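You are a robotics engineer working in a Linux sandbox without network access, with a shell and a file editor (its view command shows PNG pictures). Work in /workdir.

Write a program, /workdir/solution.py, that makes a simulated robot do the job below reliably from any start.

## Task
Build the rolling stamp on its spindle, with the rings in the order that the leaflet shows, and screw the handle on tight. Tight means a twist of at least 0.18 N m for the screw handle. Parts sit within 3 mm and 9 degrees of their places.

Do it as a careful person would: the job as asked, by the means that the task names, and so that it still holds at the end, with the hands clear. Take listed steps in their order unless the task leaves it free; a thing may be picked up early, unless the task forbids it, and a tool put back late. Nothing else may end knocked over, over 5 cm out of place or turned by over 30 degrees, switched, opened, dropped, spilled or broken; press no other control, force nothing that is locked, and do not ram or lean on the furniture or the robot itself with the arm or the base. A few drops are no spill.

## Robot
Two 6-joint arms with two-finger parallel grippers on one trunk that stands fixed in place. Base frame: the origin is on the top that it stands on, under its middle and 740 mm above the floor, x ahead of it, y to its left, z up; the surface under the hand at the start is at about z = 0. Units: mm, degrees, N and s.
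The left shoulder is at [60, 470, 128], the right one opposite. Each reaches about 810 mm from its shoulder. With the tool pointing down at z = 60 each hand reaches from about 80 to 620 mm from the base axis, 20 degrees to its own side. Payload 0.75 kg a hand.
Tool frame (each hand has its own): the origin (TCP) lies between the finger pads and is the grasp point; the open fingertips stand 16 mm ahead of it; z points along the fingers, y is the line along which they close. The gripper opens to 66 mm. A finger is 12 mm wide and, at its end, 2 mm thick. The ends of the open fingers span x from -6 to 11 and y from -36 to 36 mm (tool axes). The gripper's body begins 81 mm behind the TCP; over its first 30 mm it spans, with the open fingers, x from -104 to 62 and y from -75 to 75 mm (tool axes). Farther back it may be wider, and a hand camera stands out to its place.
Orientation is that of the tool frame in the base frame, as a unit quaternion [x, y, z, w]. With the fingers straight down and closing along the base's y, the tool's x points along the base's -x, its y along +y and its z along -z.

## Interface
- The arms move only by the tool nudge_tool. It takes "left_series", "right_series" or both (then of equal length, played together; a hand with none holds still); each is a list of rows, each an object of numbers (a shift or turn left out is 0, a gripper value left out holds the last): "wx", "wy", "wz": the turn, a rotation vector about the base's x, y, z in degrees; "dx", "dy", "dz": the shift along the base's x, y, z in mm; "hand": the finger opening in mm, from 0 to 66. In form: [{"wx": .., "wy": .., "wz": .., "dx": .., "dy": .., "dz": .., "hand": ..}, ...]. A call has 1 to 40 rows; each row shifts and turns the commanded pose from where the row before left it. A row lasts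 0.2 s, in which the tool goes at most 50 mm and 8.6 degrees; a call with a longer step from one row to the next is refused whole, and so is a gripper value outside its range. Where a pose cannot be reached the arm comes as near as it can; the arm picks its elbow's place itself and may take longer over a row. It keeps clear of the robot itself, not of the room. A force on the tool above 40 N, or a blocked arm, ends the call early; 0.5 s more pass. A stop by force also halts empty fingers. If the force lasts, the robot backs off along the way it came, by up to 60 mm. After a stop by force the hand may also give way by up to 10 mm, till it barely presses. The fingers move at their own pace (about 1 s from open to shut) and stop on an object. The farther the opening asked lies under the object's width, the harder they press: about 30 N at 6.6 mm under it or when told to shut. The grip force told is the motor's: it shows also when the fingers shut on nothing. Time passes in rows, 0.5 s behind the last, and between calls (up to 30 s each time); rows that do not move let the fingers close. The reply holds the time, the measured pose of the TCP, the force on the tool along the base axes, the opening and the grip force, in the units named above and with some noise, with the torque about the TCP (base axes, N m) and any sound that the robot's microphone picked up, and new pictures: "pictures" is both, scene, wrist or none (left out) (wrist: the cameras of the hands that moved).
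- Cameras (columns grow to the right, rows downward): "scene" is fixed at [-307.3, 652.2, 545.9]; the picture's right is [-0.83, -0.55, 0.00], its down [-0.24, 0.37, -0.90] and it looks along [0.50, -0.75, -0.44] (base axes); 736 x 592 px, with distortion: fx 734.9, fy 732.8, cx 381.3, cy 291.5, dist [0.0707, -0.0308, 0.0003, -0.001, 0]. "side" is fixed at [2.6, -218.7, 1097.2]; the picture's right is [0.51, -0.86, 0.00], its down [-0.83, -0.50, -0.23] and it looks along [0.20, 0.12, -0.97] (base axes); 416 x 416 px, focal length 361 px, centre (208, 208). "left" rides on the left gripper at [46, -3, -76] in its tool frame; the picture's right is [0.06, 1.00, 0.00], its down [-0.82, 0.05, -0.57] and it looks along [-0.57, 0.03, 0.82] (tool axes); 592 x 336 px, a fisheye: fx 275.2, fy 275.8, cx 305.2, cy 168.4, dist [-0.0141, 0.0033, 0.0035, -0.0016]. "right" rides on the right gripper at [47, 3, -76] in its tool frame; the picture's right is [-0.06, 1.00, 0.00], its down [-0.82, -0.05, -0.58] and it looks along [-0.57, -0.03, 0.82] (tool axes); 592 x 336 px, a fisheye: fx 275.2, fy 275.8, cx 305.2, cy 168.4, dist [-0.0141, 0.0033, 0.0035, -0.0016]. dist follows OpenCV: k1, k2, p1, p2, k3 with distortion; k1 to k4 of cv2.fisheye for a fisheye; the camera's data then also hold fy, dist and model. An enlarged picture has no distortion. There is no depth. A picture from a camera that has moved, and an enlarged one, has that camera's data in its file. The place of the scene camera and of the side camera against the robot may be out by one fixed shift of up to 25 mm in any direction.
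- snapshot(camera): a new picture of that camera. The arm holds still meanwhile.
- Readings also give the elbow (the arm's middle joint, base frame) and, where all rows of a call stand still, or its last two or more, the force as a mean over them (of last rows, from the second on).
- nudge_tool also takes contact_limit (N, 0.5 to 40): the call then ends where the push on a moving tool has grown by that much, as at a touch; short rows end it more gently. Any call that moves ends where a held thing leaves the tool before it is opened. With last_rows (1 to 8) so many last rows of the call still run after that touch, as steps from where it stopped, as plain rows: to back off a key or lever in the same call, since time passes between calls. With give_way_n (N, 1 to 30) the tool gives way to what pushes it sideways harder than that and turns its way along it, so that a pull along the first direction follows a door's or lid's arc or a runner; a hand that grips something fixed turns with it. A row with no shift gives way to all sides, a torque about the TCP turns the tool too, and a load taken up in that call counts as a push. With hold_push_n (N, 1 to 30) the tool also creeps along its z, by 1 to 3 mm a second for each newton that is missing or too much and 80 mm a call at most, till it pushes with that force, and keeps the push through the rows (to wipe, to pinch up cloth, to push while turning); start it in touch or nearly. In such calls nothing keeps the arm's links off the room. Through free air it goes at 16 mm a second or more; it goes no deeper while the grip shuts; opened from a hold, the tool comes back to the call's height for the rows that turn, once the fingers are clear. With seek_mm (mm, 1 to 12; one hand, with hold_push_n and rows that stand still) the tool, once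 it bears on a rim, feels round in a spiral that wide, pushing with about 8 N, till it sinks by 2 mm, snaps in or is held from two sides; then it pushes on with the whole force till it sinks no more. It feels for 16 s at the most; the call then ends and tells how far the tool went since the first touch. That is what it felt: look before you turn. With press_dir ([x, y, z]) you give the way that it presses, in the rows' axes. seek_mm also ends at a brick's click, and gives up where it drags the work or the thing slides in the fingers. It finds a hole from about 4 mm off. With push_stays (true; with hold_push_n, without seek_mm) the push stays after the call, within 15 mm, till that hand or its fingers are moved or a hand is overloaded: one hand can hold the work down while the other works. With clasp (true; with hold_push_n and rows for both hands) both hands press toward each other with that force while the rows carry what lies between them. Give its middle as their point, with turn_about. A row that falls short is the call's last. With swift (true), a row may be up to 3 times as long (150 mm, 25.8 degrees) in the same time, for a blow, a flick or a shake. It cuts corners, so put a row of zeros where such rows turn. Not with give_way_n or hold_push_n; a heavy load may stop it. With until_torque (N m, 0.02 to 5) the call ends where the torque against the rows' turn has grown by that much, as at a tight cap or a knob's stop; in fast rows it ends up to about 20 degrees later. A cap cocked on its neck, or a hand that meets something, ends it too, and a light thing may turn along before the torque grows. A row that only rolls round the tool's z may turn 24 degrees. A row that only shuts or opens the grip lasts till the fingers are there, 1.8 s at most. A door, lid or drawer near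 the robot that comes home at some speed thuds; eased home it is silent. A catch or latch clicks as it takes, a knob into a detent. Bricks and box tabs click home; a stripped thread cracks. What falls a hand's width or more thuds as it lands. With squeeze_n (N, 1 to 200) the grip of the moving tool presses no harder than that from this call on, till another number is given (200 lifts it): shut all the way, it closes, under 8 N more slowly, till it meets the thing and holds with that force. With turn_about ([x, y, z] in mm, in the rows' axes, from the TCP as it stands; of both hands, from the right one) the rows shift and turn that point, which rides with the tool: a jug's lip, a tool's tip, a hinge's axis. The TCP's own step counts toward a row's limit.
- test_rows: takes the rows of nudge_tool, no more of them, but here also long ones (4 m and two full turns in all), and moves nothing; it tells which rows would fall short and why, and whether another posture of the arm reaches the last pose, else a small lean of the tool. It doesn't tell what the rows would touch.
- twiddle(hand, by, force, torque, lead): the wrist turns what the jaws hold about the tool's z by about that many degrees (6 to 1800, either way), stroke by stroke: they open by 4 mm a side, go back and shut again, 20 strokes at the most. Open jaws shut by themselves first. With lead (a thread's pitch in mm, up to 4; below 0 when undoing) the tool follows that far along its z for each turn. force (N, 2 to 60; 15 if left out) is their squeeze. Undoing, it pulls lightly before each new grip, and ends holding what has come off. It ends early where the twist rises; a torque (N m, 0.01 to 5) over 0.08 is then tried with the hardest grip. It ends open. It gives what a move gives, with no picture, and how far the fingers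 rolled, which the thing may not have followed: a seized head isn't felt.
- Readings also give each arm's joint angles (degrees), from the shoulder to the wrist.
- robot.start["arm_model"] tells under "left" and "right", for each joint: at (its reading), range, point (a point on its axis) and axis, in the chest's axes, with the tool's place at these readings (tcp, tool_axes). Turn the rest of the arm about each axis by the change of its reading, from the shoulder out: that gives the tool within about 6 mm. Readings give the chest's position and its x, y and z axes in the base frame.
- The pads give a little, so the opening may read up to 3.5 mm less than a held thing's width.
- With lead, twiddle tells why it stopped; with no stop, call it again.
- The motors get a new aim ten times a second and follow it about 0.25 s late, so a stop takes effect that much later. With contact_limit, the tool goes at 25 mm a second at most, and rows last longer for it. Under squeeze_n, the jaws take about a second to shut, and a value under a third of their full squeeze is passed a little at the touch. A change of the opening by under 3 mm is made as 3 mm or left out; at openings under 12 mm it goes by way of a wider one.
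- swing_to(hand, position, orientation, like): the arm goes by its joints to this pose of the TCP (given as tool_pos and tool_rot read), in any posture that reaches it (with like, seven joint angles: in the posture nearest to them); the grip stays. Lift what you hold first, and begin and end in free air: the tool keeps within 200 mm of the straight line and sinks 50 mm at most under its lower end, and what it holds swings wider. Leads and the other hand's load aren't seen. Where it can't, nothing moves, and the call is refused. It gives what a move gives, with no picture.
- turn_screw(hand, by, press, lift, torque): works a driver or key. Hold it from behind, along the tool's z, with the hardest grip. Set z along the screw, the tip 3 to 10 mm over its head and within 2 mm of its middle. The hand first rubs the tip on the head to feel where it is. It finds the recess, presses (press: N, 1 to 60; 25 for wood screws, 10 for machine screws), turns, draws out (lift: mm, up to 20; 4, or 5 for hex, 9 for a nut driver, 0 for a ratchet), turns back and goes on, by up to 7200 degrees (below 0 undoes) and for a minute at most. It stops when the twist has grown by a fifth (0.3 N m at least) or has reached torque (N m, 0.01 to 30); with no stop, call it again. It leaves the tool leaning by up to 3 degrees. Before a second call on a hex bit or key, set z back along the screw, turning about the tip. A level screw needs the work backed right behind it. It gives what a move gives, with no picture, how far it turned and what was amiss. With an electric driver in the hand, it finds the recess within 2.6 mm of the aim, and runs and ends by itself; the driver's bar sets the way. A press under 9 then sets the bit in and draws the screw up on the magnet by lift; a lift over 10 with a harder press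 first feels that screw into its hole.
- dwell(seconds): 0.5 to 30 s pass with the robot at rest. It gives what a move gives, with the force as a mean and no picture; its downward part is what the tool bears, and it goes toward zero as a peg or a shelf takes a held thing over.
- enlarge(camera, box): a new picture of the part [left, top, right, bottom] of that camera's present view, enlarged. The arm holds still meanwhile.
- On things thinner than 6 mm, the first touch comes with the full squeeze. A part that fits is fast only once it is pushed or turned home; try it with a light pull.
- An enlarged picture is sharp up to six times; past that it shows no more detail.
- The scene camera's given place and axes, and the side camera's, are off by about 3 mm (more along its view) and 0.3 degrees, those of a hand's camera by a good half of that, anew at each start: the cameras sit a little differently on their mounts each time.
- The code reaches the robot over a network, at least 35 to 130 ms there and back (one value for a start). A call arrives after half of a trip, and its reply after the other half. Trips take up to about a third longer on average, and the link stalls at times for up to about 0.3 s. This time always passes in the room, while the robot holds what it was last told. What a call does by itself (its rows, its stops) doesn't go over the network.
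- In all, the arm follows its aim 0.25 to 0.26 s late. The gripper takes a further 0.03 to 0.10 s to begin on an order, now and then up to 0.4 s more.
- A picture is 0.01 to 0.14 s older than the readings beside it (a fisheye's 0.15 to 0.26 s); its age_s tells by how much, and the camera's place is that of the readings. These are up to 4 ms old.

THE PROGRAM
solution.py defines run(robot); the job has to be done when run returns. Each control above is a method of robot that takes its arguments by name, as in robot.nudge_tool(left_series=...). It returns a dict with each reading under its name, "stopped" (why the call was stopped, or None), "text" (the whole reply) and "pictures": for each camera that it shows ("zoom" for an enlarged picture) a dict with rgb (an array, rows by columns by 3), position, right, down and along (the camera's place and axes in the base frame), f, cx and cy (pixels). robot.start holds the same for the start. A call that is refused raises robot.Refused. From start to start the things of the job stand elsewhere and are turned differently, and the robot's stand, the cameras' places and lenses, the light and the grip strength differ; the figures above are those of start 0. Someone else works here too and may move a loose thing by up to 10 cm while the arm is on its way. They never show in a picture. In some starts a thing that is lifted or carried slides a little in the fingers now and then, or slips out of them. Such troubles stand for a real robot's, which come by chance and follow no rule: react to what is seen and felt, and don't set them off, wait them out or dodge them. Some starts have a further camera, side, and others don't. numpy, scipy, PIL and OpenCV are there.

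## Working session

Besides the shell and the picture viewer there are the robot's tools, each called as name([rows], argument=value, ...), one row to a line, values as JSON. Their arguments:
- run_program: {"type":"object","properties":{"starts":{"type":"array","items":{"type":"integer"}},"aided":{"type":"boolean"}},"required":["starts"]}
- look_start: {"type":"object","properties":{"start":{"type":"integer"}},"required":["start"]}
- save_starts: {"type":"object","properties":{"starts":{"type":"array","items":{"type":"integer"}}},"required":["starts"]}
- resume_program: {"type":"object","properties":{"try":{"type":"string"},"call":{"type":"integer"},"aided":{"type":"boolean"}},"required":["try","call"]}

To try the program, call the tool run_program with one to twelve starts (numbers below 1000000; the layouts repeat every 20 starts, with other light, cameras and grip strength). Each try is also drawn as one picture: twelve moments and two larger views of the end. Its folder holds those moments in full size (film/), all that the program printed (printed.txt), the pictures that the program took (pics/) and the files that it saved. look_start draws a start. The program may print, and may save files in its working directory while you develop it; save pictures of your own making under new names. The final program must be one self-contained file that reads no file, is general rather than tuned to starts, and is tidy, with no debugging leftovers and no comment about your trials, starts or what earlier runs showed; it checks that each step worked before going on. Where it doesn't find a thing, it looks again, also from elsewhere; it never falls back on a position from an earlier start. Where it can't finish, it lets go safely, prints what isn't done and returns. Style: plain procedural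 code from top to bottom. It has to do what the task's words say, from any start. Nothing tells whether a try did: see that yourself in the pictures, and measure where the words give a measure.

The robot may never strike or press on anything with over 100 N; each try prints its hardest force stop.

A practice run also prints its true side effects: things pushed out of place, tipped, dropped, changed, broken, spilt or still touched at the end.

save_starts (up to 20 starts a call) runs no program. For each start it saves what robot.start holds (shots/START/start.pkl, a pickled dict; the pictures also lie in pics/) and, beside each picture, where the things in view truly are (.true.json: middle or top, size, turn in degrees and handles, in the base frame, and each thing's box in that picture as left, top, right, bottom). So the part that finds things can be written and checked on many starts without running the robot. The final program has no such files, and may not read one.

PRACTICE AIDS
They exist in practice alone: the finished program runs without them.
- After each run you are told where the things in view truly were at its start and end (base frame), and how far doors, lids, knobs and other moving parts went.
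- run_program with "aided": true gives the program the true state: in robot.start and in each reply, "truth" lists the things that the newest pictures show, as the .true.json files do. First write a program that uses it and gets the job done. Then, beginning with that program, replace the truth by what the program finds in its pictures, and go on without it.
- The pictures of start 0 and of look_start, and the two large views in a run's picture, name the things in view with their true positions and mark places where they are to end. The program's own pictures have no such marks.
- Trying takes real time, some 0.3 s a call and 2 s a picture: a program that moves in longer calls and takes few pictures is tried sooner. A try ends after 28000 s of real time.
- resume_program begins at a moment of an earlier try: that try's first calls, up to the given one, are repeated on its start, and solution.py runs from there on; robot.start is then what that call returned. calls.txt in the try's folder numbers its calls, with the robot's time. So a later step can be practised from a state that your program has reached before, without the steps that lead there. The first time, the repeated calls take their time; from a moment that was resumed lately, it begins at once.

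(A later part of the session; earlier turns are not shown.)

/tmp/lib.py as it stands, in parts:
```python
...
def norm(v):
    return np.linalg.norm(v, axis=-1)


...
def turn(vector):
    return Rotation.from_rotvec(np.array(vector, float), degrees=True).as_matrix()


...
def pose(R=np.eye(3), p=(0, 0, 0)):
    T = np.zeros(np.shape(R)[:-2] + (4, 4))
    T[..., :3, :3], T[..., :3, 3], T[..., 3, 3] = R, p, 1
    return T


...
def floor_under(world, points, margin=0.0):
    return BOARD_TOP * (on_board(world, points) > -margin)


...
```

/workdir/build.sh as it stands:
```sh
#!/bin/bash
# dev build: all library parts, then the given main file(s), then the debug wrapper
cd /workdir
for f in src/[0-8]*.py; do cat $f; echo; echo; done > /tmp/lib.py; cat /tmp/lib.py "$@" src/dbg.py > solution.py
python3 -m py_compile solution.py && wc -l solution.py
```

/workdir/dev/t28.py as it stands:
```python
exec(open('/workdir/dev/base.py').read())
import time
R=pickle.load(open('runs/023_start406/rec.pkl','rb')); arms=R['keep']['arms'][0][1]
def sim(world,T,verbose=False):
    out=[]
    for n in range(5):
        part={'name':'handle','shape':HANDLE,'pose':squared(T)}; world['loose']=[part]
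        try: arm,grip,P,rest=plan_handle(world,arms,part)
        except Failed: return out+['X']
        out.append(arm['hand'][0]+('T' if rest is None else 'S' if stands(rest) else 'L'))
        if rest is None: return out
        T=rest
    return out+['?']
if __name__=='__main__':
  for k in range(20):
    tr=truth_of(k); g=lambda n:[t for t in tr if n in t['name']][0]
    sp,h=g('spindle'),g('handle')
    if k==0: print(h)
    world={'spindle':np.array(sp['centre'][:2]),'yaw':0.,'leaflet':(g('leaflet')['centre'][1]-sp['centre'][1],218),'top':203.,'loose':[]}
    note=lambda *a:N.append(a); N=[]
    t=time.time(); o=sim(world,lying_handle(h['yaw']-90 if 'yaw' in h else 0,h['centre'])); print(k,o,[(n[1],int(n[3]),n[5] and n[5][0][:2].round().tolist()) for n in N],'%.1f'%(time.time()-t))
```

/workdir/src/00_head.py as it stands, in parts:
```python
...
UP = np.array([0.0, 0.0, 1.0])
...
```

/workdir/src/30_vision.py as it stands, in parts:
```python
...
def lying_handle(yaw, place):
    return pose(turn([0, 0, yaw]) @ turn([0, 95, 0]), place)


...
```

```bash
cd /workdir && cat src/70_screw.py src/80_job.py src/90_main.py src/dbg.py; cat dev/base.py; nproc
```

```text
# ---------------------------------------------------------------- screwing

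def plumb(arm, held, foot, roll, easy_lean=0.0):
    """The tool pose that holds the handle upright with its underside at foot.

    It leans outward as far as the arm's reach needs, and by up to easy_lean to keep the elbow well bent.
    """
    out = bearing(foot - arm["shoulder"])
    for lean in np.arange(0, 20, 0.5):
        R = turn(heading(out - 90) * lean) @ tool_axes(out + roll, 0) @ tipped_onto(held[:3, 2], -UP)
        T = pose(R, foot - R @ carry(held, -UP * HANDLE["height"] / 2))
        q = joints_for(arm, T)
        if joint_room(arm, q) > 1 and (q[2] > 34 or lean >= easy_lean):
            return T
    raise Failed("the spindle is out of reach")


def set_on_stud(bot, world, arm):
    """Set the held handle's hole on the stud and let go. Returns where its underside is."""
    def holding_at(foot):
        return plumb(arm, arm["held"]["pose"], foot, roll)

    def depth():
        return stud[2] - carry(tool_now(bot, arm) @ arm["held"]["pose"], -UP * HANDLE["height"] / 2)[2]

    stud = np.r_[world["spindle"], STUD_TOP]
    roll = 90 * arm["signs"][0]
    beside = stud + UP * 11 + heading(bearing(stud - arm["shoulder"]) + roll) * 24
    travel(bot, world, arm, holding_at(beside + UP * 34))
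    for width in (0, 0, 0, 0, 4, 0, 0, 6):
        measure_held_handle(bot, arm)
        slide(bot, arm, holding_at(beside), step=8)
        settle(bot, arm, holding_at(beside), level=2, height=2, tries=3)
        stud = measure_tip(world, close_up(bot, arm, stud, 30))[:3, 3]
        slide(bot, arm, holding_at(stud + UP * 8), step=8)
        measure_held_handle(bot, arm)
        slide(bot, arm, holding_at(stud + UP * 4), step=3)
        settle(bot, arm, holding_at(stud + UP * 3), level=0.5, height=1.5)
        slide(bot, arm, holding_at(stud - UP * (LEAD_IN + 1)), step=2, rest=3)
        note("lowered", "%.1f" % depth(), carry(tool_now(bot, arm) @ arm["held"]["pose"], -UP * 33) - stud, reading(bot, arm, "wrist_force"), between(tool_now(bot, arm)[:3, 2], -UP))  #DBG
        if width and depth() < LEAD_IN - 1.5:
            play(bot, arm, [], rest=3, hold_push_n=8, seek_mm=width)
            note("sought", "%.1f" % depth(), carry(tool_now(bot, arm) @ arm["held"]["pose"], -UP * 33) - stud, bot["reply"]["text"][-250:].split("\n")[-1])  #DBG
        measure_held_handle(bot, arm)
        note("depth", "%.1f" % depth())  #DBG
        if depth() > LEAD_IN - 2.5:
            fingers(bot, arm, 58)
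            arm["held"] = None
            return stud - UP * LEAD_IN
        slide(bot, arm, holding_at(stud + UP * 14), step=5)
    raise Failed("the handle does not go onto the stud")


def square_up(bot, arm, T):
    """Aim the tool afresh at T, allowing for the arm's sag. Returns the axis about which that aim rolls."""
    aim = as_read(arm, joints_for(arm, T) - SAG)
    call(bot, "swing_to", hand=arm["hand"], position=aim[:3, 3].tolist(),
         orientation=Rotation.from_matrix(aim[:3, :3]).as_quat().tolist(), like=reading(bot, arm, "joint angles"))
    return aim[:3, 2]


def roll_wrist(bot, arm, axis, angle, step, shift=(0, 0, 0), **options):
    count = max(int(np.ceil(abs(angle) / step)), 1)
    return play(bot, arm, [np.r_[shift, axis * angle] / count] * count, **options)


def twist(bot, arm):
    """The torque with which the handle resists being screwed on."""
    return -np.dot(reading(bot, arm, "wrist_torque"), tool_now(bot, arm)[:3, 2])


def take_flats(bot, arm, axis, place, roll):
    """Roll the open fingers round the handle to this angle of the wrist, and shut them on its flats."""
    miss = place - tool_now(bot, arm)[:3, 3]
    for attempt in range(8):
        if roll_wrist(bot, arm, axis, roll - joints_now(bot, arm)[5], 20, np.clip(miss, -6, 6) * [0.7, 0.7, 0.4], rest=1):
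            break
        miss = place - tool_now(bot, arm)[:3, 3]
        note("   flats", -miss, joints_now(bot, arm)[[2, 5]].round(1))  #DBG
        if norm(miss * [1, 1, 0.5]) < 2.5 + 0.3 * attempt:
            if abs(fingers(bot, arm, 0) - HANDLE["width"]) < 5.5:
                return
            fingers(bot, arm, 58)
    raise Failed("the fingers missed the handle on the stud")


def tighten(bot, arm, axis, idle):
    """Turn on in small steps till the handle is tight. Returns whether it is."""
    twists, shut = [0.0], reading(bot, arm, "opening")
    for _ in range(28):
        roll_wrist(bot, arm, axis, 2.5, 2.5, rest=2)
        twists.append(twist(bot, arm) - idle)
        prised = reading(bot, arm, "opening") > shut + 0.6
        note("   tighten", "%.2f" % twists[-1], reading(bot, arm, "opening"), joints_now(bot, arm)[5].round(1))  #DBG
        if np.mean(twists[-2:]) > (0.7 * TIGHT if prised else TIGHT) or twists[-1] > 1.3 * TIGHT:
            print(f"The handle is tight, with {twists[-1]:.2f} N m.")
            return True
        if len(twists) > 12 and max(twists[-4:]) < 0.1:
            break
    return False


def screwing_grip(arm, foot, roll):
    """The tool pose on the handle whose underside is at foot, with the wrist at this angle."""
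    return plumb(arm, pose(tool_axes(0, 0), -UP * 2), foot, -roll, easy_lean=4.0)


def screw_home(bot, arm, foot, flat):
    """Screw the handle on, stroke by stroke, till it is tight.

    The fingers stand open round it, and would meet its flats with the wrist at the angle flat.
    """
    idle, snug, axis = [0.04], False, None
    for _ in range(18):
        if axis is None:
            axis = square_up(bot, arm, screwing_grip(arm, foot, joints_now(bot, arm)[5]))
        start = wrap(flat + 20, 60) - 20 if snug else wrap(flat + 135, 60) - 135
        take_flats(bot, arm, axis, screwing_grip(arm, foot, start)[:3, 3], start)
        if snug and tighten(bot, arm, axis, np.median(idle)):
            return
        stroke = 150 - joints_now(bot, arm)[5]
        if roll_wrist(bot, arm, axis, stroke, 7.5, axis * PITCH * stroke / 360, until_torque=0.13):
            snug, axis = True, None
        else:
            snug = twist(bot, arm) > np.median(idle) + 0.1
            idle.append(twist(bot, arm))
        flat = joints_now(bot, arm)[5]
        foot = np.r_[foot[:2], max(foot[2] - PITCH * (flat - start) / 360, SHAFT_TOP)]
        note("stroke", "%.0f" % (flat - start), snug, "%.2f" % twist(bot, arm), reading(bot, arm, "opening"), tool_now(bot, arm)[:3, 3] - foot, reading(bot, arm, "wrist_force"))  #DBG
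        fingers(bot, arm, 58)
    raise Failed("the handle does not get tight")


def beside_handle(arm, foot):
    """The tool pose, toward the shoulder, from which the open fingers pass round the handle on the spindle."""
    out = bearing(foot - arm["shoulder"])
    return pose(tool_axes(out, 0), foot - heading(out) * 70 + UP * 42)


def leave_handle(bot, arm, foot):
    """Take the fingers from round the handle on the spindle."""
    fingers(bot, arm, 66)
    axis = square_up(bot, arm, tool_now(bot, arm))
    roll_wrist(bot, arm, axis, -joints_now(bot, arm)[5], 20, rest=1)
    slide(bot, arm, beside_handle(arm, foot), step=12, rest=2)


def handle_on_spindle(bot, world, arm):
    """From beside the spindle, the pose of the handle's underside on it, or None."""
    expected = on_spindle(world, [0], SHAFT_TOP + HANDLE["height"] / 2)[0]
    picture = close_up(bot, arm, expected[:3, 3], 55)
    starts = [shifted(expected, UP * rise) @ spun(spin) for rise in (0, 3, 6) for spin in (0, 15, 30, 45)]
    T, match = measure_handle(picture, starts, [1.5, 1.5, 3, 1.5, 1.5, 10])
    note("on spindle", "%.2f" % match, T[:3, 3] - expected[:3, 3], between(T[:3, 2], UP))  #DBG
    keep("fit", (HANDLE, T))  #DBG
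    return T @ pose(p=-UP * HANDLE["height"] / 2) if match > 0.55 else None
# ---------------------------------------------------------------- the job

def set_aside(bot, world, arm):
    """Put the held part down on a free spot of the board."""
    shape, spots = arm["held"]["shape"], free_spots(world, 50)[0]
    rests = [pose(turn([0, 0, spin]), spot + UP * shape["height"] / 2) for spot in spots for spin in range(0, 360, 30)]
    if shape is HANDLE:
        rests += [lying_handle(yaw, spot + UP * 18) for spot in spots for yaw in range(0, 360, 30)]
    cost = resting_cost(world, arm, arm["held"], np.array(rests))
    if cost.min() == np.inf:
        raise Failed(f"there is no place to put the {arm['held']['name']} down")
    put_down(bot, world, arm, rests[cost.argmin()])


def free_hands(bot, world):
    """Put down what the hands hold, and park them with the fingers open."""
    for arm in sorted(bot["arms"], key=lambda arm: tool_now(bot, arm)[2, 3]):
        for _ in range(3):
            try:
                if not holding(bot, arm):
                    arm["held"] = None
                if tool_now(bot, arm)[2, 3] < 70:
                    slide(bot, arm, shifted(tool_now(bot, arm), UP * 50), step=12)
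                if arm["held"]:
                    set_aside(bot, world, arm)
                fingers(bot, arm, 66)
                park(bot, world, arm)
                break
            except Failed as trouble:
                print(f"Trouble: {trouble}.")
                note("TROUBLE in free_hands", trouble)  #DBG


def persist(bot, world, step, *details):
    """Try a step till it has worked; after a failure, free the hands and look over the table again."""
    for attempt in range(5):
        try:
            if attempt and "spindle" in world and step is not take_stock:
                take_stock(bot, world)
            return step(bot, world, *details)
        except Failed as trouble:
            print(f"Trouble: {trouble}.")
            note("TROUBLE", trouble)  #DBG
            free_hands(bot, world)
    raise Failed("five tries failed")


def seen_from_elsewhere(bot, world, height, check):
    """Whether the check holds for a camera that looks at the spindle from one of two sides."""
    yaws = np.arange(0, 360, 15)
    for _ in range(2):
        arm = look_at(bot, world, np.r_[world["spindle"], height], 170, (25, 40), bot["arms"], yaws)
        if check(arm):
            return True
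        yaws = yaws[np.abs(wrap(yaws + 90 - bearing(tool_now(bot, arm)[:3, 1]))) > 40]
    return False


def add_disc(bot, world, name):
    """Put a ring or spacer on the spindle, and see that it lies on the stack."""
    if not (world["unsure"] and seen_from_elsewhere(bot, world, world["top"], lambda arm: seated(bot, world, arm, name))):
        arm = pick_disc(bot, world, name)
        world["unsure"] = True
        thread(bot, world, arm)
        if not seated(bot, world, arm, name):
            raise Failed(f"the {name} is not seen on the stack")
    world["unsure"] = False
    world["top"] += shape_of(name)["height"]


def add_handle(bot, world):
    """Screw the handle on, and see that it sits on the stack."""
    arm, foot, found = screwing_arm(world, bot["arms"]), np.r_[world["spindle"], SHAFT_TOP], None
    if world["top"] > STUD_TOP:
        make_way(bot, world, arm)
        travel(bot, world, arm, beside_handle(arm, foot))
        found = handle_on_spindle(bot, world, arm)
    if found is None:
        world["top"] = min(world["top"], SHAFT_TOP)
        foot = set_on_stud(bot, world, pick_handle(bot, world))
        world["top"] = STUD_TOP + HANDLE["height"]
        flat = joints_now(bot, arm)[5]
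    else:
        foot = found[:3, 3]
        slide(bot, arm, screwing_grip(arm, foot, 0), step=10)
        flat = bearing(foot - arm["shoulder"]) - bearing(found[:3, 0])
    keep("state", pickle.dumps((bot["arms"], world, foot)))  #DBG
    try:
        screw_home(bot, arm, foot, flat)
    finally:
        leave_handle(bot, arm, foot)
    found = handle_on_spindle(bot, world, arm)
    if found is None or abs(found[2, 3] - SHAFT_TOP) > 2.5:
        raise Failed("the handle is not seen sitting on the stack")


def run(robot):
    bot = {"robot": robot, "reply": robot.start, "arms": [make_arm(robot.start, hand) for hand in HANDS]}
    world = {"loose": [], "top": SEAT_TOP, "surveys": 0, "unsure": False}
    missing = ["rings and spacers", "handle"]
    try:
        persist(bot, world, take_stock)
        keep("arms", [{k: v for k, v in a.items() if k not in ("lens",)} for a in bot["arms"]])  #DBG
        order = persist(bot, world, read_leaflet)
        missing = [name for ring in order for name in (ring, "spacer")][:-1] + ["handle"]
        while missing[0] != "handle":
            persist(bot, world, add_disc, missing[0])
            missing.pop(0)
        persist(bot, world, add_handle)
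        print("The stamp is built.")
    except Failed as trouble:
        print(f"Not done ({trouble}). Still to go on the spindle: {', '.join(missing)}.")
    free_hands(bot, world)
import pickle, time, traceback, os
np.set_printoptions(precision=2, suppress=True, linewidth=220)
REC = []
CLOCK = [0]
def note(*a):
    with open('log.txt', 'a') as f: print('%4d %6.1f' % (len(REC), CLOCK[0]), *a, file=f)
class Proxy:
    def __init__(self, robot):
        self.robot = robot; self.start = robot.start; self.Refused = robot.Refused; self.truth = None
    def __getattr__(self, name):
        def f(**kw):
            r = getattr(self.robot, name)(**kw)
            CLOCK[0] = r.get('clock', CLOCK[0])
            rr = {k: v for k, v in r.items() if k != 'pictures'}
            rr['pictures'] = {c: {k: v for k, v in p.items() if k != 'rgb'} for c, p in (r.get('pictures') or {}).items()}
            REC.append((name, kw, rr))
            if r.get('truth'): self.truth = r['truth']
            extra = [l for l in r['text'].split('\n') if 'sound' in l or 'heard' in l]
            if extra: note('SOUND', extra)
            return r
        return f
KEEP = {}
def keep(key, value): KEEP.setdefault(key, []).append((len(REC), value))
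_run = run
def run(robot):
    p = Proxy(robot)
    try: _run(p)
    except Exception: note(traceback.format_exc()); raise
    finally:
        st = {k: v for k, v in robot.start.items() if k != 'pictures'}
        pickle.dump(dict(start=st, rec=REC, keep=KEEP), open('rec.pkl', 'wb'))
import glob,pickle,json,os,sys
for _f in sorted(glob.glob('/workdir/src/[0-8]*.py')): exec(compile(open(_f).read(),_f,'exec'))
np.set_printoptions(precision=2,suppress=True,linewidth=220)
def note(*a): print(*a)
def keep(*a): pass
def truth_of(k):
    out={}
    for f in glob.glob(f'/workdir/shots/{k%20}/pics/*.true.json'):
        for t in json.load(open(f))['things']: out[(t['name'],tuple(t['centre']))]=t
    return list(out.values())
def start_of(k): return pickle.load(open(f'/workdir/shots/{k%20}/start.pkl','rb'))
def load(run):
    R=pickle.load(open(run+'/rec.pkl','rb')); fs=[f for f in sorted(glob.glob(run+'/pics/*.png'),key=lambda f:int(os.path.basename(f).split('_')[0])) if not os.path.basename(f).startswith('000_')]
    it=iter(fs)
    for name,kw,r in R['rec']:
        for c in r['pictures']: r['pictures'][c]['file']=next(it)
    return R
class One:
    def __init__(s,r): s.r=r
    def snapshot(s,**k):
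        return {'pictures':{c:{**p,'rgb':cv2.imread(p['file'])[...,::-1]} for c,p in s.r['pictures'].items()}}
    enlarge=snapshot
def pictures_of(R,arms,only=None):
    """all recorded pictures as photo() would give them"""
    out=[]; last=R['start']
    for i,(name,kw,r) in enumerate(R['rec']):
        if 'clock' in r: last=r
        elif r['pictures'] and kw['camera'] in HANDS and (only is None or only(i)):
            p=photo({'robot':One(r),'reply':last},arms[HANDS.index(kw['camera'])],kw.get('box')); p['i']=i; p['reply']=last; p['truth']=r.get('truth'); out.append(p)
    return out
def draw(p,items,scale=2,crop=None):
    im=cv2.resize(p['rgb'].astype(np.uint8)[...,::-1],None,fx=scale,fy=scale,interpolation=cv2.INTER_CUBIC); C=camera(p); allp=[]
    for shape,T,txt in items:
        P,D=outline(shape,carry(inverse(T),C[:3,3]))
        if not len(P): continue
        uv=(pixels(p,carry(T,P))+0.5)*scale-0.5; allp.append(uv)
        for u in uv:
            if abs(u).max()<5000: cv2.circle(im,(int(u[0]*16),int(u[1]*16)),14,(255,255,0),-1,cv2.LINE_AA,4)
        if txt: cv2.putText(im,txt,(int(uv[:,0].min()),int(uv[:,1].max())+12),0,0.45,(255,0,255),1,cv2.LINE_AA)
    if crop and allp:
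        a=np.concatenate(allp); lo=np.maximum(a.min(0)-crop,0).astype(int); hi=(a.max(0)+crop).astype(int); c=im[lo[1]:hi[1],lo[0]:hi[0]]
        if c.size: im=c
    return im
sys.path.insert(0,'/workdir/dev')
from sheet import sheet
def load_sv(f):
    arms,P,G=pickle.load(open(f,'rb'))
    for g,_ in G:
        for x in g: x['shape']=RING if x['shape']['radius']==24 else SPACER
    return arms,P,G
2
```

```bash
cd /workdir && sed -i 's/    if k==0: print(h)//' dev/t28.py && timeout 500 python3 dev/t28.py 2>&1 | cut -c1-200
```

```text
0 ['rS', 'lT'] [('86', 9, [345.0, 5.0]), ('0', 0, None)] 1.6
1 ['rL', 'rS', 'rT'] [('91', 16, [345.0, -270.0]), ('47', 9, [300.0, -225.0]), ('0', 0, None)] 2.3
2 ['rS', 'lT'] [('51', 4, [345.0, 95.0]), ('0', 0, None)] 1.6
3 ['rS', 'lT'] [('55', 4, [345.0, 95.0]), ('0', 0, None)] 1.5
4 ['rS', 'rT'] [('69', 9, [300.0, -225.0]), ('0', 0, None)] 1.6
5 ['rL', 'lS', 'lT'] [('89', 13, [345.0, -85.0]), ('49', 9, [300.0, 230.0]), ('0', 0, None)] 2.3
6 ['rS', 'lT'] [('64', 6, [265.0, 140.0]), ('0', 0, None)] 1.5
7 ['rS', 'lT'] [('61', 6, [265.0, 140.0]), ('0', 0, None)] 1.4
8 ['rS', 'rT'] [('50', 6, [310.0, -320.0]), ('0', 0, None)] 1.5
9 ['rS', 'rT'] [('47', 9, [305.0, -225.0]), ('0', 0, None)] 1.5
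10 ['rS', 'lT'] [('56', 6, [345.0, 140.0]), ('0', 0, None)] 1.5
11 ['rS', 'rT'] [('48', 4, [305.0, -270.0]), ('0', 0, None)] 1.4
12 ['rS', 'lT'] [('55', 7, [345.0, 50.0]), ('0', 0, None)] 1.6
13 ['rL', 'rS', 'rT'] [('87', 14, [310.0, -275.0]), ('47', 7, [310.0, -275.0]), ('0', 0, None)] 2.2
14 ['rS', 'lT'] [('53', 7, [345.0, 50.0]), ('0', 0, None)] 1.5
15 ['rS', 'lT'] [('52', 6, [345.0, 140.0]), ('0', 0, None)] 1.5
16 ['rS', 'lT'] [('55', 7, [345.0, 50.0]), ('0', 0, None)] 1.5
17 ['rS', 'rT'] [('48', 6, [255.0, -225.0]), ('0', 0, None)] 1.6
18 ['rS', 'lT'] [('60', 6, [265.0, 140.0]), ('0', 0, None)] 1.5
19 ['rS', 'rT'] [('51', 6, [310.0, -320.0]), ('0', 0, None)] 1.4
```

```bash
cd /workdir && sed -n 296,317p src/30_vision.py; sed -n 1,8p src/40_survey.py; for r in runs/022_* runs/021_*; do echo -n "$r: "; grep -E "handle plan|lying|stand plan" $r/log.txt | wc -l; done | head -3; grep -h "handle" runs/022_start301/log.txt | head -20 | cut -c1-200
```

```text
    if stands(T):
        starts = [T @ spun(spin) for spin in (0, 15, -15, 30)]
    else:
        across = unit(np.cross(UP, T[:3, 2]))
        starts = [moved(T, np.r_[0, 0, 0, across * lean]) @ spun(spin) for lean in (0, 8, -8) for spin in (0, 20, -20)]
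    T, _ = measure_handle(picture, starts, [5, 5, 5, 8, 8, 8])
    starts = [T] + [moved(T, step * way) for step in np.diag([2.0, 2, 3, 5, 5, 5]) for way in (1, -1)]
    return measure_handle(picture, starts, [4, 4, 4, 6, 6, 6])


def handle_in(picture, centre, half, step=1.6):
    """Where the picture shows the handle best within half (x, y) of centre: a score and a pose for it lying, and standing."""
    red, found = reddened(picture, 250, 0, 0.8), []
    for ways in ([lying_handle(yaw, centre) for yaw in range(0, 360, 12)], [pose(p=centre + UP * 15)]):
        near, reach = centre, half
        for _ in range(2):
            planes = [grid(np.r_[near[:2], T[2, 3]], np.add(reach, 50), step) for T in ways]
            scores = [likeness(red, pose(T[:3, :3], plane.mean((0, 1))), plane, step) for T, plane in zip(ways, planes)]
            best = np.argmax([score.max() for score in scores])
            near, reach = peak(scores[best], planes[best]), (15, 15)
        found.append((scores[best].max(), pose(ways[best][:3, :3], near)))
    return found
# ---------------------------------------------------------------- survey and calibration

def find_fingers(arm, pictures):
    """Find the open fingers, the one thing that is dark in all pictures, and from them the camera's mount."""
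    brightest = dict(pictures[0], rgb=np.sort([p["rgb"] for p in pictures], axis=0)[-3:].mean(0), free=None)
    tool = forward(arm, brightest["joints"] + arm["offset"])
    fits = [fit_outline([brightest], FINGERS, tool @ pose(p=(x, 0, z)), [3, 3, 3, 0.2, 0.2, 0.2], (3, 3, 2, 1.2, 0.6, 0.6))
            for x, z in ((0, 0), (-2.5, 4), (2.5, -4), (2.5, 3), (-2.5, -3))]
runs/022_start301: 2
runs/022_start303: 1
runs/022_start306: 1
  44   82.4 handle spot [ 240. -376.   24.] 1.0
  47  102.5 handle 0.94 1.48 [ 245.58 -372.98   22.18] -148.0 103.9
 340  548.6 handle 0.95 1.61 [ 245.54 -372.95   22.17] -148.0 103.8
 340  548.6 handle plan 61.13050979565 right [ 28.87   3.16 131.45  -1.23  66.77  -2.78] [ 369.74 -302.72   27.  ] [ 0.5  -0.86 -0.09] [ 45.39  15.92 114.93 -32.75  62.33 -55.77]
 343  557.5 handle close 0.94 [0.57 1.39 0.02] [ 0.24 -0.39 -0.1 ]
 350  566.2 shut handle 24.8 [-0.21  0.1   0.3 ]
 353  571.7 held handle 0.72 [-2.06 -0.1  -6.79] [-1.35 13.72  0.54] [ 3.21 -0.1   1.28] [0.93 0.01 0.37]
 361  583.9 handle 0.87 2.61 [ 370.79 -305.26   27.24] -60.0 95.6
 361  583.9 handle plan 9.55399516347294 right [   1.51   30.26  108.13   48.34   82.62 -143.78] [ 289.74 -282.72   42.  ] [0. 0. 1.] [ 39.37  23.58 101.02  -0.25  93.63  -0.62]
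 364  590.9 handle close 0.93 [ 0.21  0.59 -0.53] [-0.75 -0.61 -0.2 ]
 370  598.6 shut handle 24.8 [-0.39  0.19 -0.09]
 373  605.4 held handle 0.91 [-1.56  0.43 -1.43] [ 0.3  -0.47  0.03] [-6.41  0.43  6.81] [ 0.61  0.01 -0.79]
 381  617.6 handle 0.92 1.89 [ 288.53 -282.23   42.01] -146.0 0.3
 384  623.7 handle close 0.82 [0.12 0.16 0.03] [ 0.22 -0.11 -0.24]
 388  629.7 shut handle 25.2 [-0.01 -0.49 -0.2 ]
 391  636.4 held handle 0.77 [0.76 0.36 0.04] [ 0.01 -0.26  0.14] [-0.01  0.36 -6.93] [ 0.01 -0.   -1.  ]
 397  644.2 held handle 0.83 [ 0.22 -0.   -0.12] [-0.13  0.31  0.07] [ 0.21  0.36 -7.05] [ 0. -0. -1.]
 401  650.8 held handle 0.85 [-0.27 -0.06  0.19] [ 0.1   0.04 -0.17] [-0.06  0.3  -6.86] [-0. -0. -1.]
```

```bash
cd /workdir && cat bak/src_022/60_handle.py | sed -n 28,175p
```

```text
    return None


def lying_grips(world, T, leans):
    """Grips on the lying handle, with the fingers pointing toward its flange by these angles from its axis."""
    grips = T @ np.array([pose(tool_axes(yaw, way * lean), UP * (90 - lean) / 5) for lean in leans for yaw, way in ((0, 1), (180, -1))])
    corners = tips(grips, HANDLE["width"], opening_for(HANDLE))
    grips[:, 2, 3] += np.maximum(floor_under(world, corners, 2.5) + 2.5 - corners[..., 2], 0).max(1)
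    return grips


def top_grips(T):
    """The six grips from above on the standing handle's flats."""
    return pose(np.array([tool_axes(bearing(T[:3, 0]) + 60 * k, 0) for k in range(6)]), T[:3, 3] - UP * 7)


def taking_cost(world, arm, part, grips):
    return (strain(world, arm, grips, opening_for(HANDLE), (part, "floor"), margin=2.5)
            + strain(world, arm, shifted(grips, UP * 60), opening_for(HANDLE), (part,)) / 2)


def screwing_arm(world, arms):
    return min(arms, key=lambda arm: norm(arm["shoulder"][:2] - world["spindle"]))


def standing_rests(world, arms):
    """Poses in which to stand the handle for the screwing arm, and how awkward each is for it."""
    spots, room = free_spots(world, 40)
    places = spots + UP * HANDLE["height"] / 2
    grips = np.array([top_grips(pose(p=place)) for place in places])
    cost = np.sort(taking_cost(world, screwing_arm(world, arms), None, grips), axis=1)[:, 1] + np.maximum(90 - room, 0) / 5
    spins = [turn([0, 0, spin]) for spin in range(0, 360, 20)]
    good = np.argsort(cost)[:min(40, np.isfinite(cost).sum())]
    return np.array([pose(R, places[k]) for k in good for R in spins]), np.repeat(cost[good], len(spins))


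def plan_standing(world, arms, part):
    """How to go on with the lying handle: the arm, its grip, and the pose in which to put it down.

    That is standing on its flange; where no grip allows it, lying so that one will.
    """
    clear = {**world, "loose": [other for other in world["loose"] if other is not part]}
    rests, rest_cost = standing_rests(clear, arms)
    rest_cost += norm(rests[:, :3, 3] - part["pose"][:3, 3]) / 40
    plans, later = [], []
    for arm in arms:
        grips = lying_grips(world, part["pose"], (38, 45, 55))
        for k, (grip, cost) in enumerate(zip(grips, taking_cost(world, arm, part, grips))):
            costs = resting_cost(clear, arm, {**part, "pose": inverse(grip) @ part["pose"]}, rests) + rest_cost
            plans.append((cost + costs.min(), arm, grip, rests[costs.argmin()]))
            later.append((costs.min(), arm, k))
    if min(plan[0] for plan in plans) < 60:
        return min(plans, key=lambda plan: plan[0])
    after, helper, k = min(later, key=lambda option: option[0])
    rests = np.array([lying_handle(yaw, spot + UP * 18) for spot in free_spots(clear, 60)[0] for yaw in range(0, 360, 30)])
    rest_cost = 2 * taking_cost(clear, helper, None, np.array([lying_grips(clear, T, (38, 45, 55))[k] for T in rests]))
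    good = np.argsort(rest_cost)[:60]
    for arm in arms:
        grips = lying_grips(world, part["pose"], (65, 80, 95, 110, 125))
        for grip, cost in zip(grips, taking_cost(world, arm, part, grips)):
            costs = resting_cost(clear, arm, {**part, "pose": inverse(grip) @ part["pose"]}, rests[good]) + rest_cost[good]
            plans.append((cost + costs.min() + after + 40, arm, grip, rests[good][costs.argmin()]))
    return min(plans, key=lambda plan: plan[0])


def reach_for_handle(bot, world, arm, part, grip):
    """Go above the grip, measure the handle again and take it. Returns whether it was still there."""
    make_way(bot, world, arm)
    fingers(bot, arm, 66)
    travel(bot, world, arm, shifted(grip, UP * 60))
    T, match = refine_handle(close_up(bot, arm, part["pose"][:3, 3], 60), part["pose"])
    note("handle close", "%.2f" % match, T[:3, 3] - part["pose"][:3, 3], turn_of(T[:3, :3] @ part["pose"][:3, :3].T))  #DBG
    keep("fit", (HANDLE, T))  #DBG
    if match < 0.6 or norm(T[:3, 3] - part["pose"][:3, 3]) > 8:
        return False
    T = squared(T)
    if stands(T):
        grip = max(top_grips(T), key=lambda option: option[:3, 0] @ grip[:3, 0])
        T = pose(turn([0, 0, bearing(grip[:3, 0])]), T[:3, 3])
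    else:
        grip = shifted(grip, (T[:3, 3] - part["pose"][:3, 3]) * [1, 1, 0])
    part["pose"] = T
    take(bot, world, arm, part, grip)
    return True


def measure_held_handle(bot, arm):
    """Measure how the handle sits in the fingers, which hold it by two flats or two corners."""
    picture = {**photo(bot, arm), "free": None, "in_hand": True}
    spin = 30 if reading(bot, arm, "opening") > HANDLE["width"] + 1.5 else 0
    held = arm["held"]["pose"] @ spun(spin)
    down = -tool_now(bot, arm)[2, :3]
    slipped = [moved(held, np.r_[down * slid, 0, swung, 0]) for slid in range(0, 35, 7) for swung in range(-36, 37, 12)]
    for size, others in ((1.0, slipped), (1.0, []), (0.45, [])):
        starts = [moved(held, size * np.array([x, 0, z, 0, lean, 0])) for lean in (0, 8, -8)
                  for x, z in ((0, 0), (0, 5), (0, -5), (5, 0), (-5, 0))]
        held, match = measure_handle(picture, starts + others, [3, 1, 3, 1.5, 6, 1.5])
    keep("fit", (HANDLE, tool_now(bot, arm) @ held))  #DBG
    held = held @ spun(-spin)
    note("held handle", "%.2f" % match, held[:3, 3] - arm["held"]["pose"][:3, 3], turn_of(held[:3, :3] @ arm["held"]["pose"][:3, :3].T), held[:3, 3], held[:3, 2])  #DBG
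    if not holding(bot, arm) or match < 0.4:
        raise Failed("the handle is not seen in the fingers")
    arm["held"]["pose"] = held


def pick_handle(bot, world):
    """Stand the handle on its flange, then take it from above. Returns the arm that holds it."""
    for _ in range(7):
        part = next((find_handle(bot, world, part["pose"][:3, 3]) for part in world["loose"] if part["shape"] is HANDLE), None)
        if part is None:
            raise Failed("the handle is not in sight")
        if stands(part["pose"]):
            arm, grips = screwing_arm(world, bot["arms"]), top_grips(part["pose"])
            cost = taking_cost(world, arm, part, grips)
            if cost.min() == np.inf:
                raise Failed("the handle stands out of reach")
            if reach_for_handle(bot, world, arm, part, grips[cost.argmin()]):
                return arm
            continue
        cost, arm, grip, rest = plan_standing(world, bot["arms"], part)
        note("handle plan", cost, arm["hand"], joints_for(arm, grip), rest[:3, 3], rest[:3, 2], joints_for(arm, rest @ inverse(part["pose"]) @ grip))  #DBG
        if cost == np.inf:
            raise Failed("no way to grip the handle")
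        if reach_for_handle(bot, world, arm, part, grip):
            travel(bot, world, arm, shifted(rest @ inverse(arm["held"]["pose"]), UP * 45))
            measure_held_handle(bot, arm)
            put_down(bot, world, arm, rest)
    raise Failed("the handle could not be taken up")
```

```bash
cd /workdir && cat > dev/t29.py <<'EOF'
exec(open('/workdir/dev/t28.py').read().split("if __name__")[0])
note=lambda *a:None
seed=int(sys.argv[1]); rng=np.random.default_rng(seed)
def W(sp): return {'spindle':np.array(sp,float),'yaw':0.,'leaflet':(0.,218),'top':203.,'loose':[]}
if seed==0:
    print(sim(W((225,20)),pose(turn([0,0,10]),(356,-37,42))))
    print(sim(W((325,20)),lying_handle(-132,np.array([417,-219,27.]))))
    print(sim(W((225,20)),lying_handle(48,np.array([247,-82,27.]))))
from collections import Counter
C=Counter(); t0=time.time()
while time.time()-t0<480:
    sp=[(225,20),(225,20),(225,-30),(275,-30),(325,20),(325,-80)][rng.integers(6)]
    w=W(sp)
    while True:
        p=np.array([rng.uniform(sp[0]-130,sp[0]+180),rng.uniform(-400,330),0])
        if norm(p[:2]-sp)>85: break
    p[2]=floor_under(w,p)
    st=rng.random()<0.25
    yaw=rng.uniform(0,360)
    T=pose(turn([0,0,yaw]),p+UP*33) if st else lying_handle(yaw,p+UP*18)
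    o=sim(w,T); C[(st,len(o),o[-1][-1])]+=1
    if o[-1][-1]!='T': print(sp,'stand' if st else 'lie',(p[:2]-sp).round(),round(yaw),o,flush=True)
print(C)
EOF
(OMP_NUM_THREADS=1 python3 dev/t29.py 0 > /tmp/mc0.txt 2>&1 &) ; OMP_NUM_THREADS=1 python3 dev/t29.py 1 > /tmp/mc1.txt 2>&1; sleep 12; cat /tmp/mc0.txt /tmp/mc1.txt | cut -c1-250
```

```text
['lS', 'lT']
['rS', 'lT']
['rL', 'lS', 'lT']
(325, 20) lie [180. 147.] 93 ['X']
(225, -30) lie [ -1. -88.] 239 ['X']
(225, 20) lie [-97.  12.] 193 ['X']
Counter({(False, 2, 'T'): 157, (False, 3, 'T'): 61, (True, 2, 'T'): 39, (True, 1, 'T'): 32, (False, 1, 'X'): 3})
(225, 20) lie [-111. -352.] 271 ['X']
(225, -30) lie [-64.  65.] 237 ['X']
(225, 20) lie [-41. -75.] 131 ['X']
Counter({(False, 2, 'T'): 162, (False, 3, 'T'): 55, (True, 1, 'T'): 39, (True, 2, 'T'): 37, (False, 1, 'X'): 3})
```

```bash
cd /workdir && ./build.sh src/90_main.py && cat dev/inject.py >> solution.py && python3 -m py_compile solution.py && echo ok
```

```text
1861 solution.py
ok
```

run_program(starts=[400,406,408,412,413,417])

```text
start 400: the program ran to its end; ended at 1071 s after 609 calls; force stops 0; side effects: none; picture: runs/024_start400/film.png
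truly, at the start (base frame, mm): red stamp ring middle [235.0, 255.0, 16.0], turned -90.0 degrees; white spacer middle [155.0, -120.0, 13.0], turned 90.0 degrees; blue stamp ring middle [155.0, 160.0, 16.0], turned -73.0 degrees; white spacer middle [141.0, -234.0, 13.0], turned -42.0 degrees; yellow stamp ring middle [345.0, 339.0, 16.0], turned -9.0 degrees; white spacer middle [235.0, -120.0, 13.0], turned 90.0 degrees; green stamp ring middle [235.0, 160.0, 16.0], turned -39.0 degrees; white spacer middle [-19.0, -99.0, 4.0], turned 100.0 degrees; orange stamp ring middle [155.0, 255.0, 16.0], turned -22.0 degrees; white spacer middle [358.0, 71.0, 13.0], turned -32.0 degrees; purple stamp ring middle [359.0, 209.0, 16.0], turned -67.0 degrees; screw handle middle [350.0, -283.0, 27.0], turned -75.0 degrees; stamp spindle middle [225.0, 20.0, 114.0], turned -90.0 degrees; rolling stamp work board middle [265.0, 20.0, 25.0], turned -90.0 degrees; rolling stamp leaflet middle [546.0, 8.0, 133.0], turned -90.0 degrees
truly, at the end (base frame, mm): red stamp ring middle [224.0, 20.0, 86.0], turned 146.0 degrees; white spacer middle [225.0, 20.0, 119.0], turned 85.0 degrees; blue stamp ring middle [225.0, 20.0, 108.0], turned -95.0 degrees; white spacer middle [225.0, 21.0, 163.0], turned -162.0 degrees; yellow stamp ring middle [225.0, 20.0, 130.0], turned -155.0 degrees; white spacer middle [225.0, 20.0, 141.0], turned -36.0 degrees; green stamp ring middle [225.0, 20.0, 152.0], turned 86.0 degrees; white spacer middle [225.0, 21.0, 185.0], turned 135.0 degrees; orange stamp ring middle [225.0, 20.0, 174.0], turned 85.0 degrees; white spacer middle [225.0, 21.0, 97.0], turned -16.0 degrees; purple stamp ring middle [225.0, 20.0, 196.0], turned 25.0 degrees; screw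 handle middle [225.0, 20.0, 236.0], turned -91.0 degrees
test drop 49.3 [360.8, 210.1, 73.1]
Trouble: the purple slipped out.
test drop 25.3 [259.2, 23.9, 321.4]
Trouble: the left arm was stopped on its way: the held thing left the tool.
test drop 25.3 [293.5, 290.4, 45.6]
The handle is tight, with 0.34 N m.
The stamp is built.

start 406: the program ran to its end; ended at 1371 s after 767 calls; force stops 0; side effects: none; picture: runs/024_start406/film.png
truly, at the start (base frame, mm): red stamp ring middle [335.0, 255.0, 16.0], turned -90.0 degrees; white spacer middle [255.0, -120.0, 13.0], turned 90.0 degrees; blue stamp ring middle [266.0, 329.0, 16.0], turned -19.0 degrees; white spacer middle [161.0, -218.0, 4.0], turned 39.0 degrees; yellow stamp ring middle [424.0, 317.0, 16.0], turned -14.0 degrees; white spacer middle [335.0, -120.0, 13.0], turned 90.0 degrees; green stamp ring middle [335.0, 160.0, 16.0], turned -39.0 degrees; white spacer middle [365.0, -246.0, 13.0], turned 46.0 degrees; orange stamp ring middle [132.0, 306.0, 7.0], turned 116.0 degrees; white spacer middle [476.0, 62.0, 13.0], turned 130.0 degrees; purple stamp ring middle [467.0, 162.0, 16.0], turned 102.0 degrees; screw handle middle [442.0, -243.0, 27.0], turned -91.0 degrees; stamp spindle middle [325.0, 20.0, 114.0], turned -90.0 degrees; rolling stamp work board middle [365.0, 20.0, 25.0], turned -90.0 degrees; rolling stamp leaflet middle [641.0, -52.0, 133.0], turned -89.0 degrees
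truly, at the end (base frame, mm): red stamp ring middle [325.0, 20.0, 86.0], turned 26.0 degrees; white spacer middle [325.0, 20.0, 97.0], turned 107.0 degrees; blue stamp ring middle [326.0, 20.0, 108.0], turned 86.0 degrees; white spacer middle [325.0, 20.0, 163.0], turned -60.0 degrees; yellow stamp ring middle [325.0, 20.0, 130.0], turned 145.0 degrees; white spacer middle [325.0, 19.0, 185.0], turned 63.0 degrees; green stamp ring middle [325.0, 20.0, 152.0], turned 85.0 degrees; white spacer middle [326.0, 20.0, 141.0], turned 141.0 degrees; orange stamp ring middle [325.0, 20.0, 174.0], turned -159.0 degrees; white spacer middle [325.0, 20.0, 119.0], turned -103.0 degrees; purple stamp ring middle [325.0, 20.0, 196.0], turned 145.0 degrees; screw handle middle [325.0, 20.0, 236.0], turned -81.0 degrees
test drop 33.6 [280.7, -15.3, 304.2]
Trouble: the left arm was stopped on its way: the held thing left the tool.
test drop 33.2 [323.8, 19.5, 266.8]
Trouble: the right arm was stopped on its way: the held thing left the tool.
test drop 34.2 [331.4, 22.8, 289.6]
Trouble: the left arm was stopped on its way: the held thing left the tool.
test drop 48.8 [334.2, 157.5, 64.7]
Trouble: the green slipped out.
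The handle is tight, with 0.38 N m.
The stamp is built.

start 408: the program ran to its end; ended at 1133 s after 639 calls; force stops 0; side effects: none; picture: runs/024_start408/film.png
truly, at the start (base frame, mm): red stamp ring middle [335.0, 155.0, 16.0], turned -90.0 degrees; white spacer middle [255.0, -220.0, 13.0], turned 90.0 degrees; blue stamp ring middle [255.0, 60.0, 16.0], turned -73.0 degrees; white spacer middle [190.0, -284.0, 9.0], turned 175.0 degrees; yellow stamp ring middle [470.0, 214.0, 16.0], turned 105.0 degrees; white spacer middle [335.0, -220.0, 13.0], turned 90.0 degrees; green stamp ring middle [335.0, 60.0, 16.0], turned -39.0 degrees; white spacer middle [267.0, -332.0, 13.0], turned -136.0 degrees; orange stamp ring middle [224.0, 218.0, 16.0], turned -3.0 degrees; white spacer middle [473.0, -69.0, 13.0], turned 166.0 degrees; purple stamp ring middle [463.0, 53.0, 16.0], turned 59.0 degrees; screw handle middle [488.0, -303.0, 27.0], turned 5.0 degrees; stamp spindle middle [325.0, -80.0, 114.0], turned -90.0 degrees; rolling stamp work board middle [365.0, -80.0, 25.0], turned -90.0 degrees; rolling stamp leaflet middle [640.0, -80.0, 133.0], turned -90.0 degrees
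truly, at the end (base frame, mm): red stamp ring middle [336.0, -86.0, 86.0], turned 29.0 degrees; white spacer middle [335.0, -86.0, 119.0], turned -153.0 degrees; blue stamp ring middle [336.0, -86.0, 108.0], turned -32.0 degrees; white spacer middle [336.0, -86.0, 185.0], turned 62.0 degrees; yellow stamp ring middle [336.0, -86.0, 130.0], turned -32.0 degrees; white spacer middle [335.0, -86.0, 97.0], turned -13.0 degrees; green stamp ring middle [336.0, -86.0, 152.0], turned -33.0 degrees; white spacer middle [336.0, -86.0, 163.0], turned 73.0 degrees; orange stamp ring middle [336.0, -86.0, 174.0], turned 87.0 degrees; white spacer middle [336.0, -86.0, 141.0], turned 144.0 degrees; purple stamp ring middle [336.0, -86.0, 196.0], turned -33.0 degrees; screw handle middle [336.0, -86.0, 236.0], turned -37.0 degrees; stamp spindle middle [336.0, -86.0, 114.0], turned -92.0 degrees; rolling stamp work board middle [376.0, -86.0, 25.0], turned -89.0 degrees
test drop 34.4 [294.0, -160.6, 255.8]
Trouble: the right arm was stopped on its way: the held thing left the tool.
test drop 34.0 [326.4, -84.2, 238.4]
Trouble: the spacer is not seen on the stack.
test drop 24.8 [370.5, -328.5, 73.6]
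test drop 25.2 [342.1, -146.9, 298.8]
Trouble: the right arm was stopped on its way: the held thing left the tool.
The handle is tight, with 0.41 N m.
The stamp is built.

start 412: the program ran to its end; ended at 1309 s after 728 calls; force stops 1, the hardest at 41 N; side effects: none; picture: runs/024_start412/film.png
truly, at the start (base frame, mm): red stamp ring middle [235.0, 255.0, 16.0], turned -90.0 degrees; white spacer middle [155.0, -120.0, 13.0], turned 90.0 degrees; blue stamp ring middle [155.0, 160.0, 16.0], turned -73.0 degrees; white spacer middle [131.0, -216.0, 13.0], turned -91.0 degrees; yellow stamp ring middle [358.0, 299.0, 16.0], turned 68.0 degrees; white spacer middle [235.0, -120.0, 13.0], turned 90.0 degrees; green stamp ring middle [235.0, 160.0, 16.0], turned -39.0 degrees; white spacer middle [43.0, -133.0, 4.0], turned -43.0 degrees; orange stamp ring middle [155.0, 255.0, 16.0], turned -22.0 degrees; white spacer middle [373.0, -181.0, 13.0], turned -53.0 degrees; purple stamp ring middle [340.0, 97.0, 16.0], turned -89.0 degrees; screw handle middle [242.0, -289.0, 22.0], turned -163.0 degrees; stamp spindle middle [225.0, 20.0, 114.0], turned -90.0 degrees; rolling stamp work board middle [265.0, 20.0, 25.0], turned -90.0 degrees; rolling stamp leaflet middle [543.0, 3.0, 133.0], turned -90.0 degrees
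truly, at the end (base frame, mm): red stamp ring middle [225.0, 20.0, 86.0], turned 26.0 degrees; white spacer middle [224.0, 20.0, 97.0], turned 107.0 degrees; blue stamp ring middle [225.0, 20.0, 108.0], turned 26.0 degrees; white spacer middle [225.0, 20.0, 163.0], turned 142.0 degrees; yellow stamp ring middle [225.0, 20.0, 130.0], turned 146.0 degrees; white spacer middle [225.0, 21.0, 141.0], turned -34.0 degrees; green stamp ring middle [225.0, 20.0, 152.0], turned -94.0 degrees; white spacer middle [225.0, 20.0, 185.0], turned 174.0 degrees; orange stamp ring middle [225.0, 20.0, 174.0], turned 85.0 degrees; white spacer middle [225.0, 20.0, 119.0], turned 100.0 degrees; purple stamp ring middle [225.0, 20.0, 196.0], turned -95.0 degrees; screw handle middle [225.0, 20.0, 236.0], turned -32.0 degrees
test drop 49.3 [214.7, 15.4, 236.1]
Trouble: the green is not seen on the stack.
test drop 33.0 [128.9, -208.6, 60.0]
Trouble: the spacer slipped out.
test drop 49.0 [294.7, 93.1, 270.5]
Trouble: the left arm was stopped on its way: the held thing left the tool.
test drop 49.0 [222.2, 40.6, 295.9]
Trouble: the left arm was stopped on its way: the held thing left the tool.
The handle is tight, with 0.38 N m.
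The stamp is built.

start 413: the program ran to its end; ended at 1225 s after 744 calls; force stops 0; side effects: none; picture: runs/024_start413/film.png
truly, at the start (base frame, mm): red stamp ring middle [335.0, 155.0, 16.0], turned -90.0 degrees; white spacer middle [255.0, -220.0, 13.0], turned 90.0 degrees; blue stamp ring middle [255.0, 60.0, 16.0], turned -73.0 degrees; white spacer middle [112.0, -257.0, 4.0], turned 153.0 degrees; yellow stamp ring middle [493.0, 153.0, 16.0], turned 13.0 degrees; white spacer middle [335.0, -220.0, 13.0], turned 90.0 degrees; green stamp ring middle [335.0, 60.0, 16.0], turned -39.0 degrees; white spacer middle [340.0, -348.0, 13.0], turned -53.0 degrees; orange stamp ring middle [233.0, 217.0, 16.0], turned -168.0 degrees; white spacer middle [501.0, 53.0, 13.0], turned 144.0 degrees; purple stamp ring middle [488.0, -63.0, 16.0], turned 67.0 degrees; screw handle middle [419.0, -366.0, 27.0], turned -86.0 degrees; stamp spindle middle [325.0, -80.0, 114.0], turned -90.0 degrees; rolling stamp work board middle [365.0, -80.0, 25.0], turned -90.0 degrees; rolling stamp leaflet middle [645.0, -93.0, 133.0], turned -89.0 degrees
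truly, at the end (base frame, mm): red stamp ring middle [325.0, -80.0, 86.0], turned 145.0 degrees; white spacer middle [325.0, -80.0, 163.0], turned -34.0 degrees; blue stamp ring middle [325.0, -80.0, 108.0], turned -33.0 degrees; white spacer middle [325.0, -80.0, 141.0], turned 30.0 degrees; yellow stamp ring middle [325.0, -80.0, 130.0], turned -93.0 degrees; white spacer middle [324.0, -79.0, 97.0], turned -20.0 degrees; green stamp ring middle [325.0, -80.0, 152.0], turned -34.0 degrees; white spacer middle [325.0, -80.0, 119.0], turned -135.0 degrees; orange stamp ring middle [325.0, -80.0, 174.0], turned 86.0 degrees; white spacer middle [325.0, -80.0, 185.0], turned 78.0 degrees; purple stamp ring middle [325.0, -80.0, 196.0], turned 86.0 degrees; screw handle middle [325.0, -80.0, 236.0], turned 95.0 degrees; stamp spindle middle [325.0, -80.0, 114.0], turned -93.0 degrees; rolling stamp work board middle [365.0, -80.0, 25.0], turned -90.0 degrees
test drop 49.3 [326.1, -73.1, 283.0]
Trouble: the right arm was stopped on its way: the held thing left the tool.
test drop 34.5 [292.9, -139.5, 268.5]
Trouble: the right arm was stopped on its way: the held thing left the tool.
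test drop 25.3 [329.6, -224.3, 176.0]
Trouble: the right arm was stopped on its way: the held thing left the tool.
The handle is tight, with 0.40 N m.
The stamp is built.

start 417: the program ran to its end; ended at 844 s after 482 calls; force stops 0; side effects: none; picture: runs/024_start417/film.png
truly, at the start (base frame, mm): red stamp ring middle [235.0, 205.0, 16.0], turned -90.0 degrees; white spacer middle [51.0, -178.0, 4.0], turned 8.0 degrees; blue stamp ring middle [155.0, 110.0, 16.0], turned -73.0 degrees; white spacer middle [155.0, -265.0, 13.0], turned 90.0 degrees; yellow stamp ring middle [337.0, 262.0, 16.0], turned -33.0 degrees; white spacer middle [235.0, -170.0, 13.0], turned 90.0 degrees; green stamp ring middle [235.0, 110.0, 16.0], turned -39.0 degrees; white spacer middle [235.0, -265.0, 13.0], turned 90.0 degrees; orange stamp ring middle [155.0, 205.0, 16.0], turned -22.0 degrees; white spacer middle [315.0, -170.0, 13.0], turned 90.0 degrees; purple stamp ring middle [371.0, 77.0, 16.0], turned 45.0 degrees; screw handle middle [313.0, -341.0, 22.0], turned -165.0 degrees; stamp spindle middle [225.0, -30.0, 114.0], turned -90.0 degrees; rolling stamp work board middle [265.0, -30.0, 25.0], turned -90.0 degrees; rolling stamp leaflet middle [545.0, -55.0, 133.0], turned -90.0 degrees
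truly, at the end (base frame, mm): red stamp ring middle [225.0, -30.0, 86.0], turned 28.0 degrees; white spacer middle [226.0, -30.0, 119.0], turned 103.0 degrees; blue stamp ring middle [225.0, -30.0, 108.0], turned 145.0 degrees; white spacer middle [225.0, -30.0, 163.0], turned -155.0 degrees; yellow stamp ring middle [225.0, -30.0, 130.0], turned 25.0 degrees; white spacer middle [225.0, -30.0, 97.0], turned -36.0 degrees; green stamp ring middle [225.0, -30.0, 152.0], turned 85.0 degrees; white spacer middle [225.0, -31.0, 185.0], turned -1.0 degrees; orange stamp ring middle [225.0, -30.0, 174.0], turned 82.0 degrees; white spacer middle [225.0, -31.0, 141.0], turned -13.0 degrees; purple stamp ring middle [226.0, -30.0, 196.0], turned 26.0 degrees; screw handle middle [225.0, -30.0, 236.0], turned 107.0 degrees
test drop 33.0 [226.4, -36.8, 234.8]
The handle is tight, with 0.38 N m.
The stamp is built.
```

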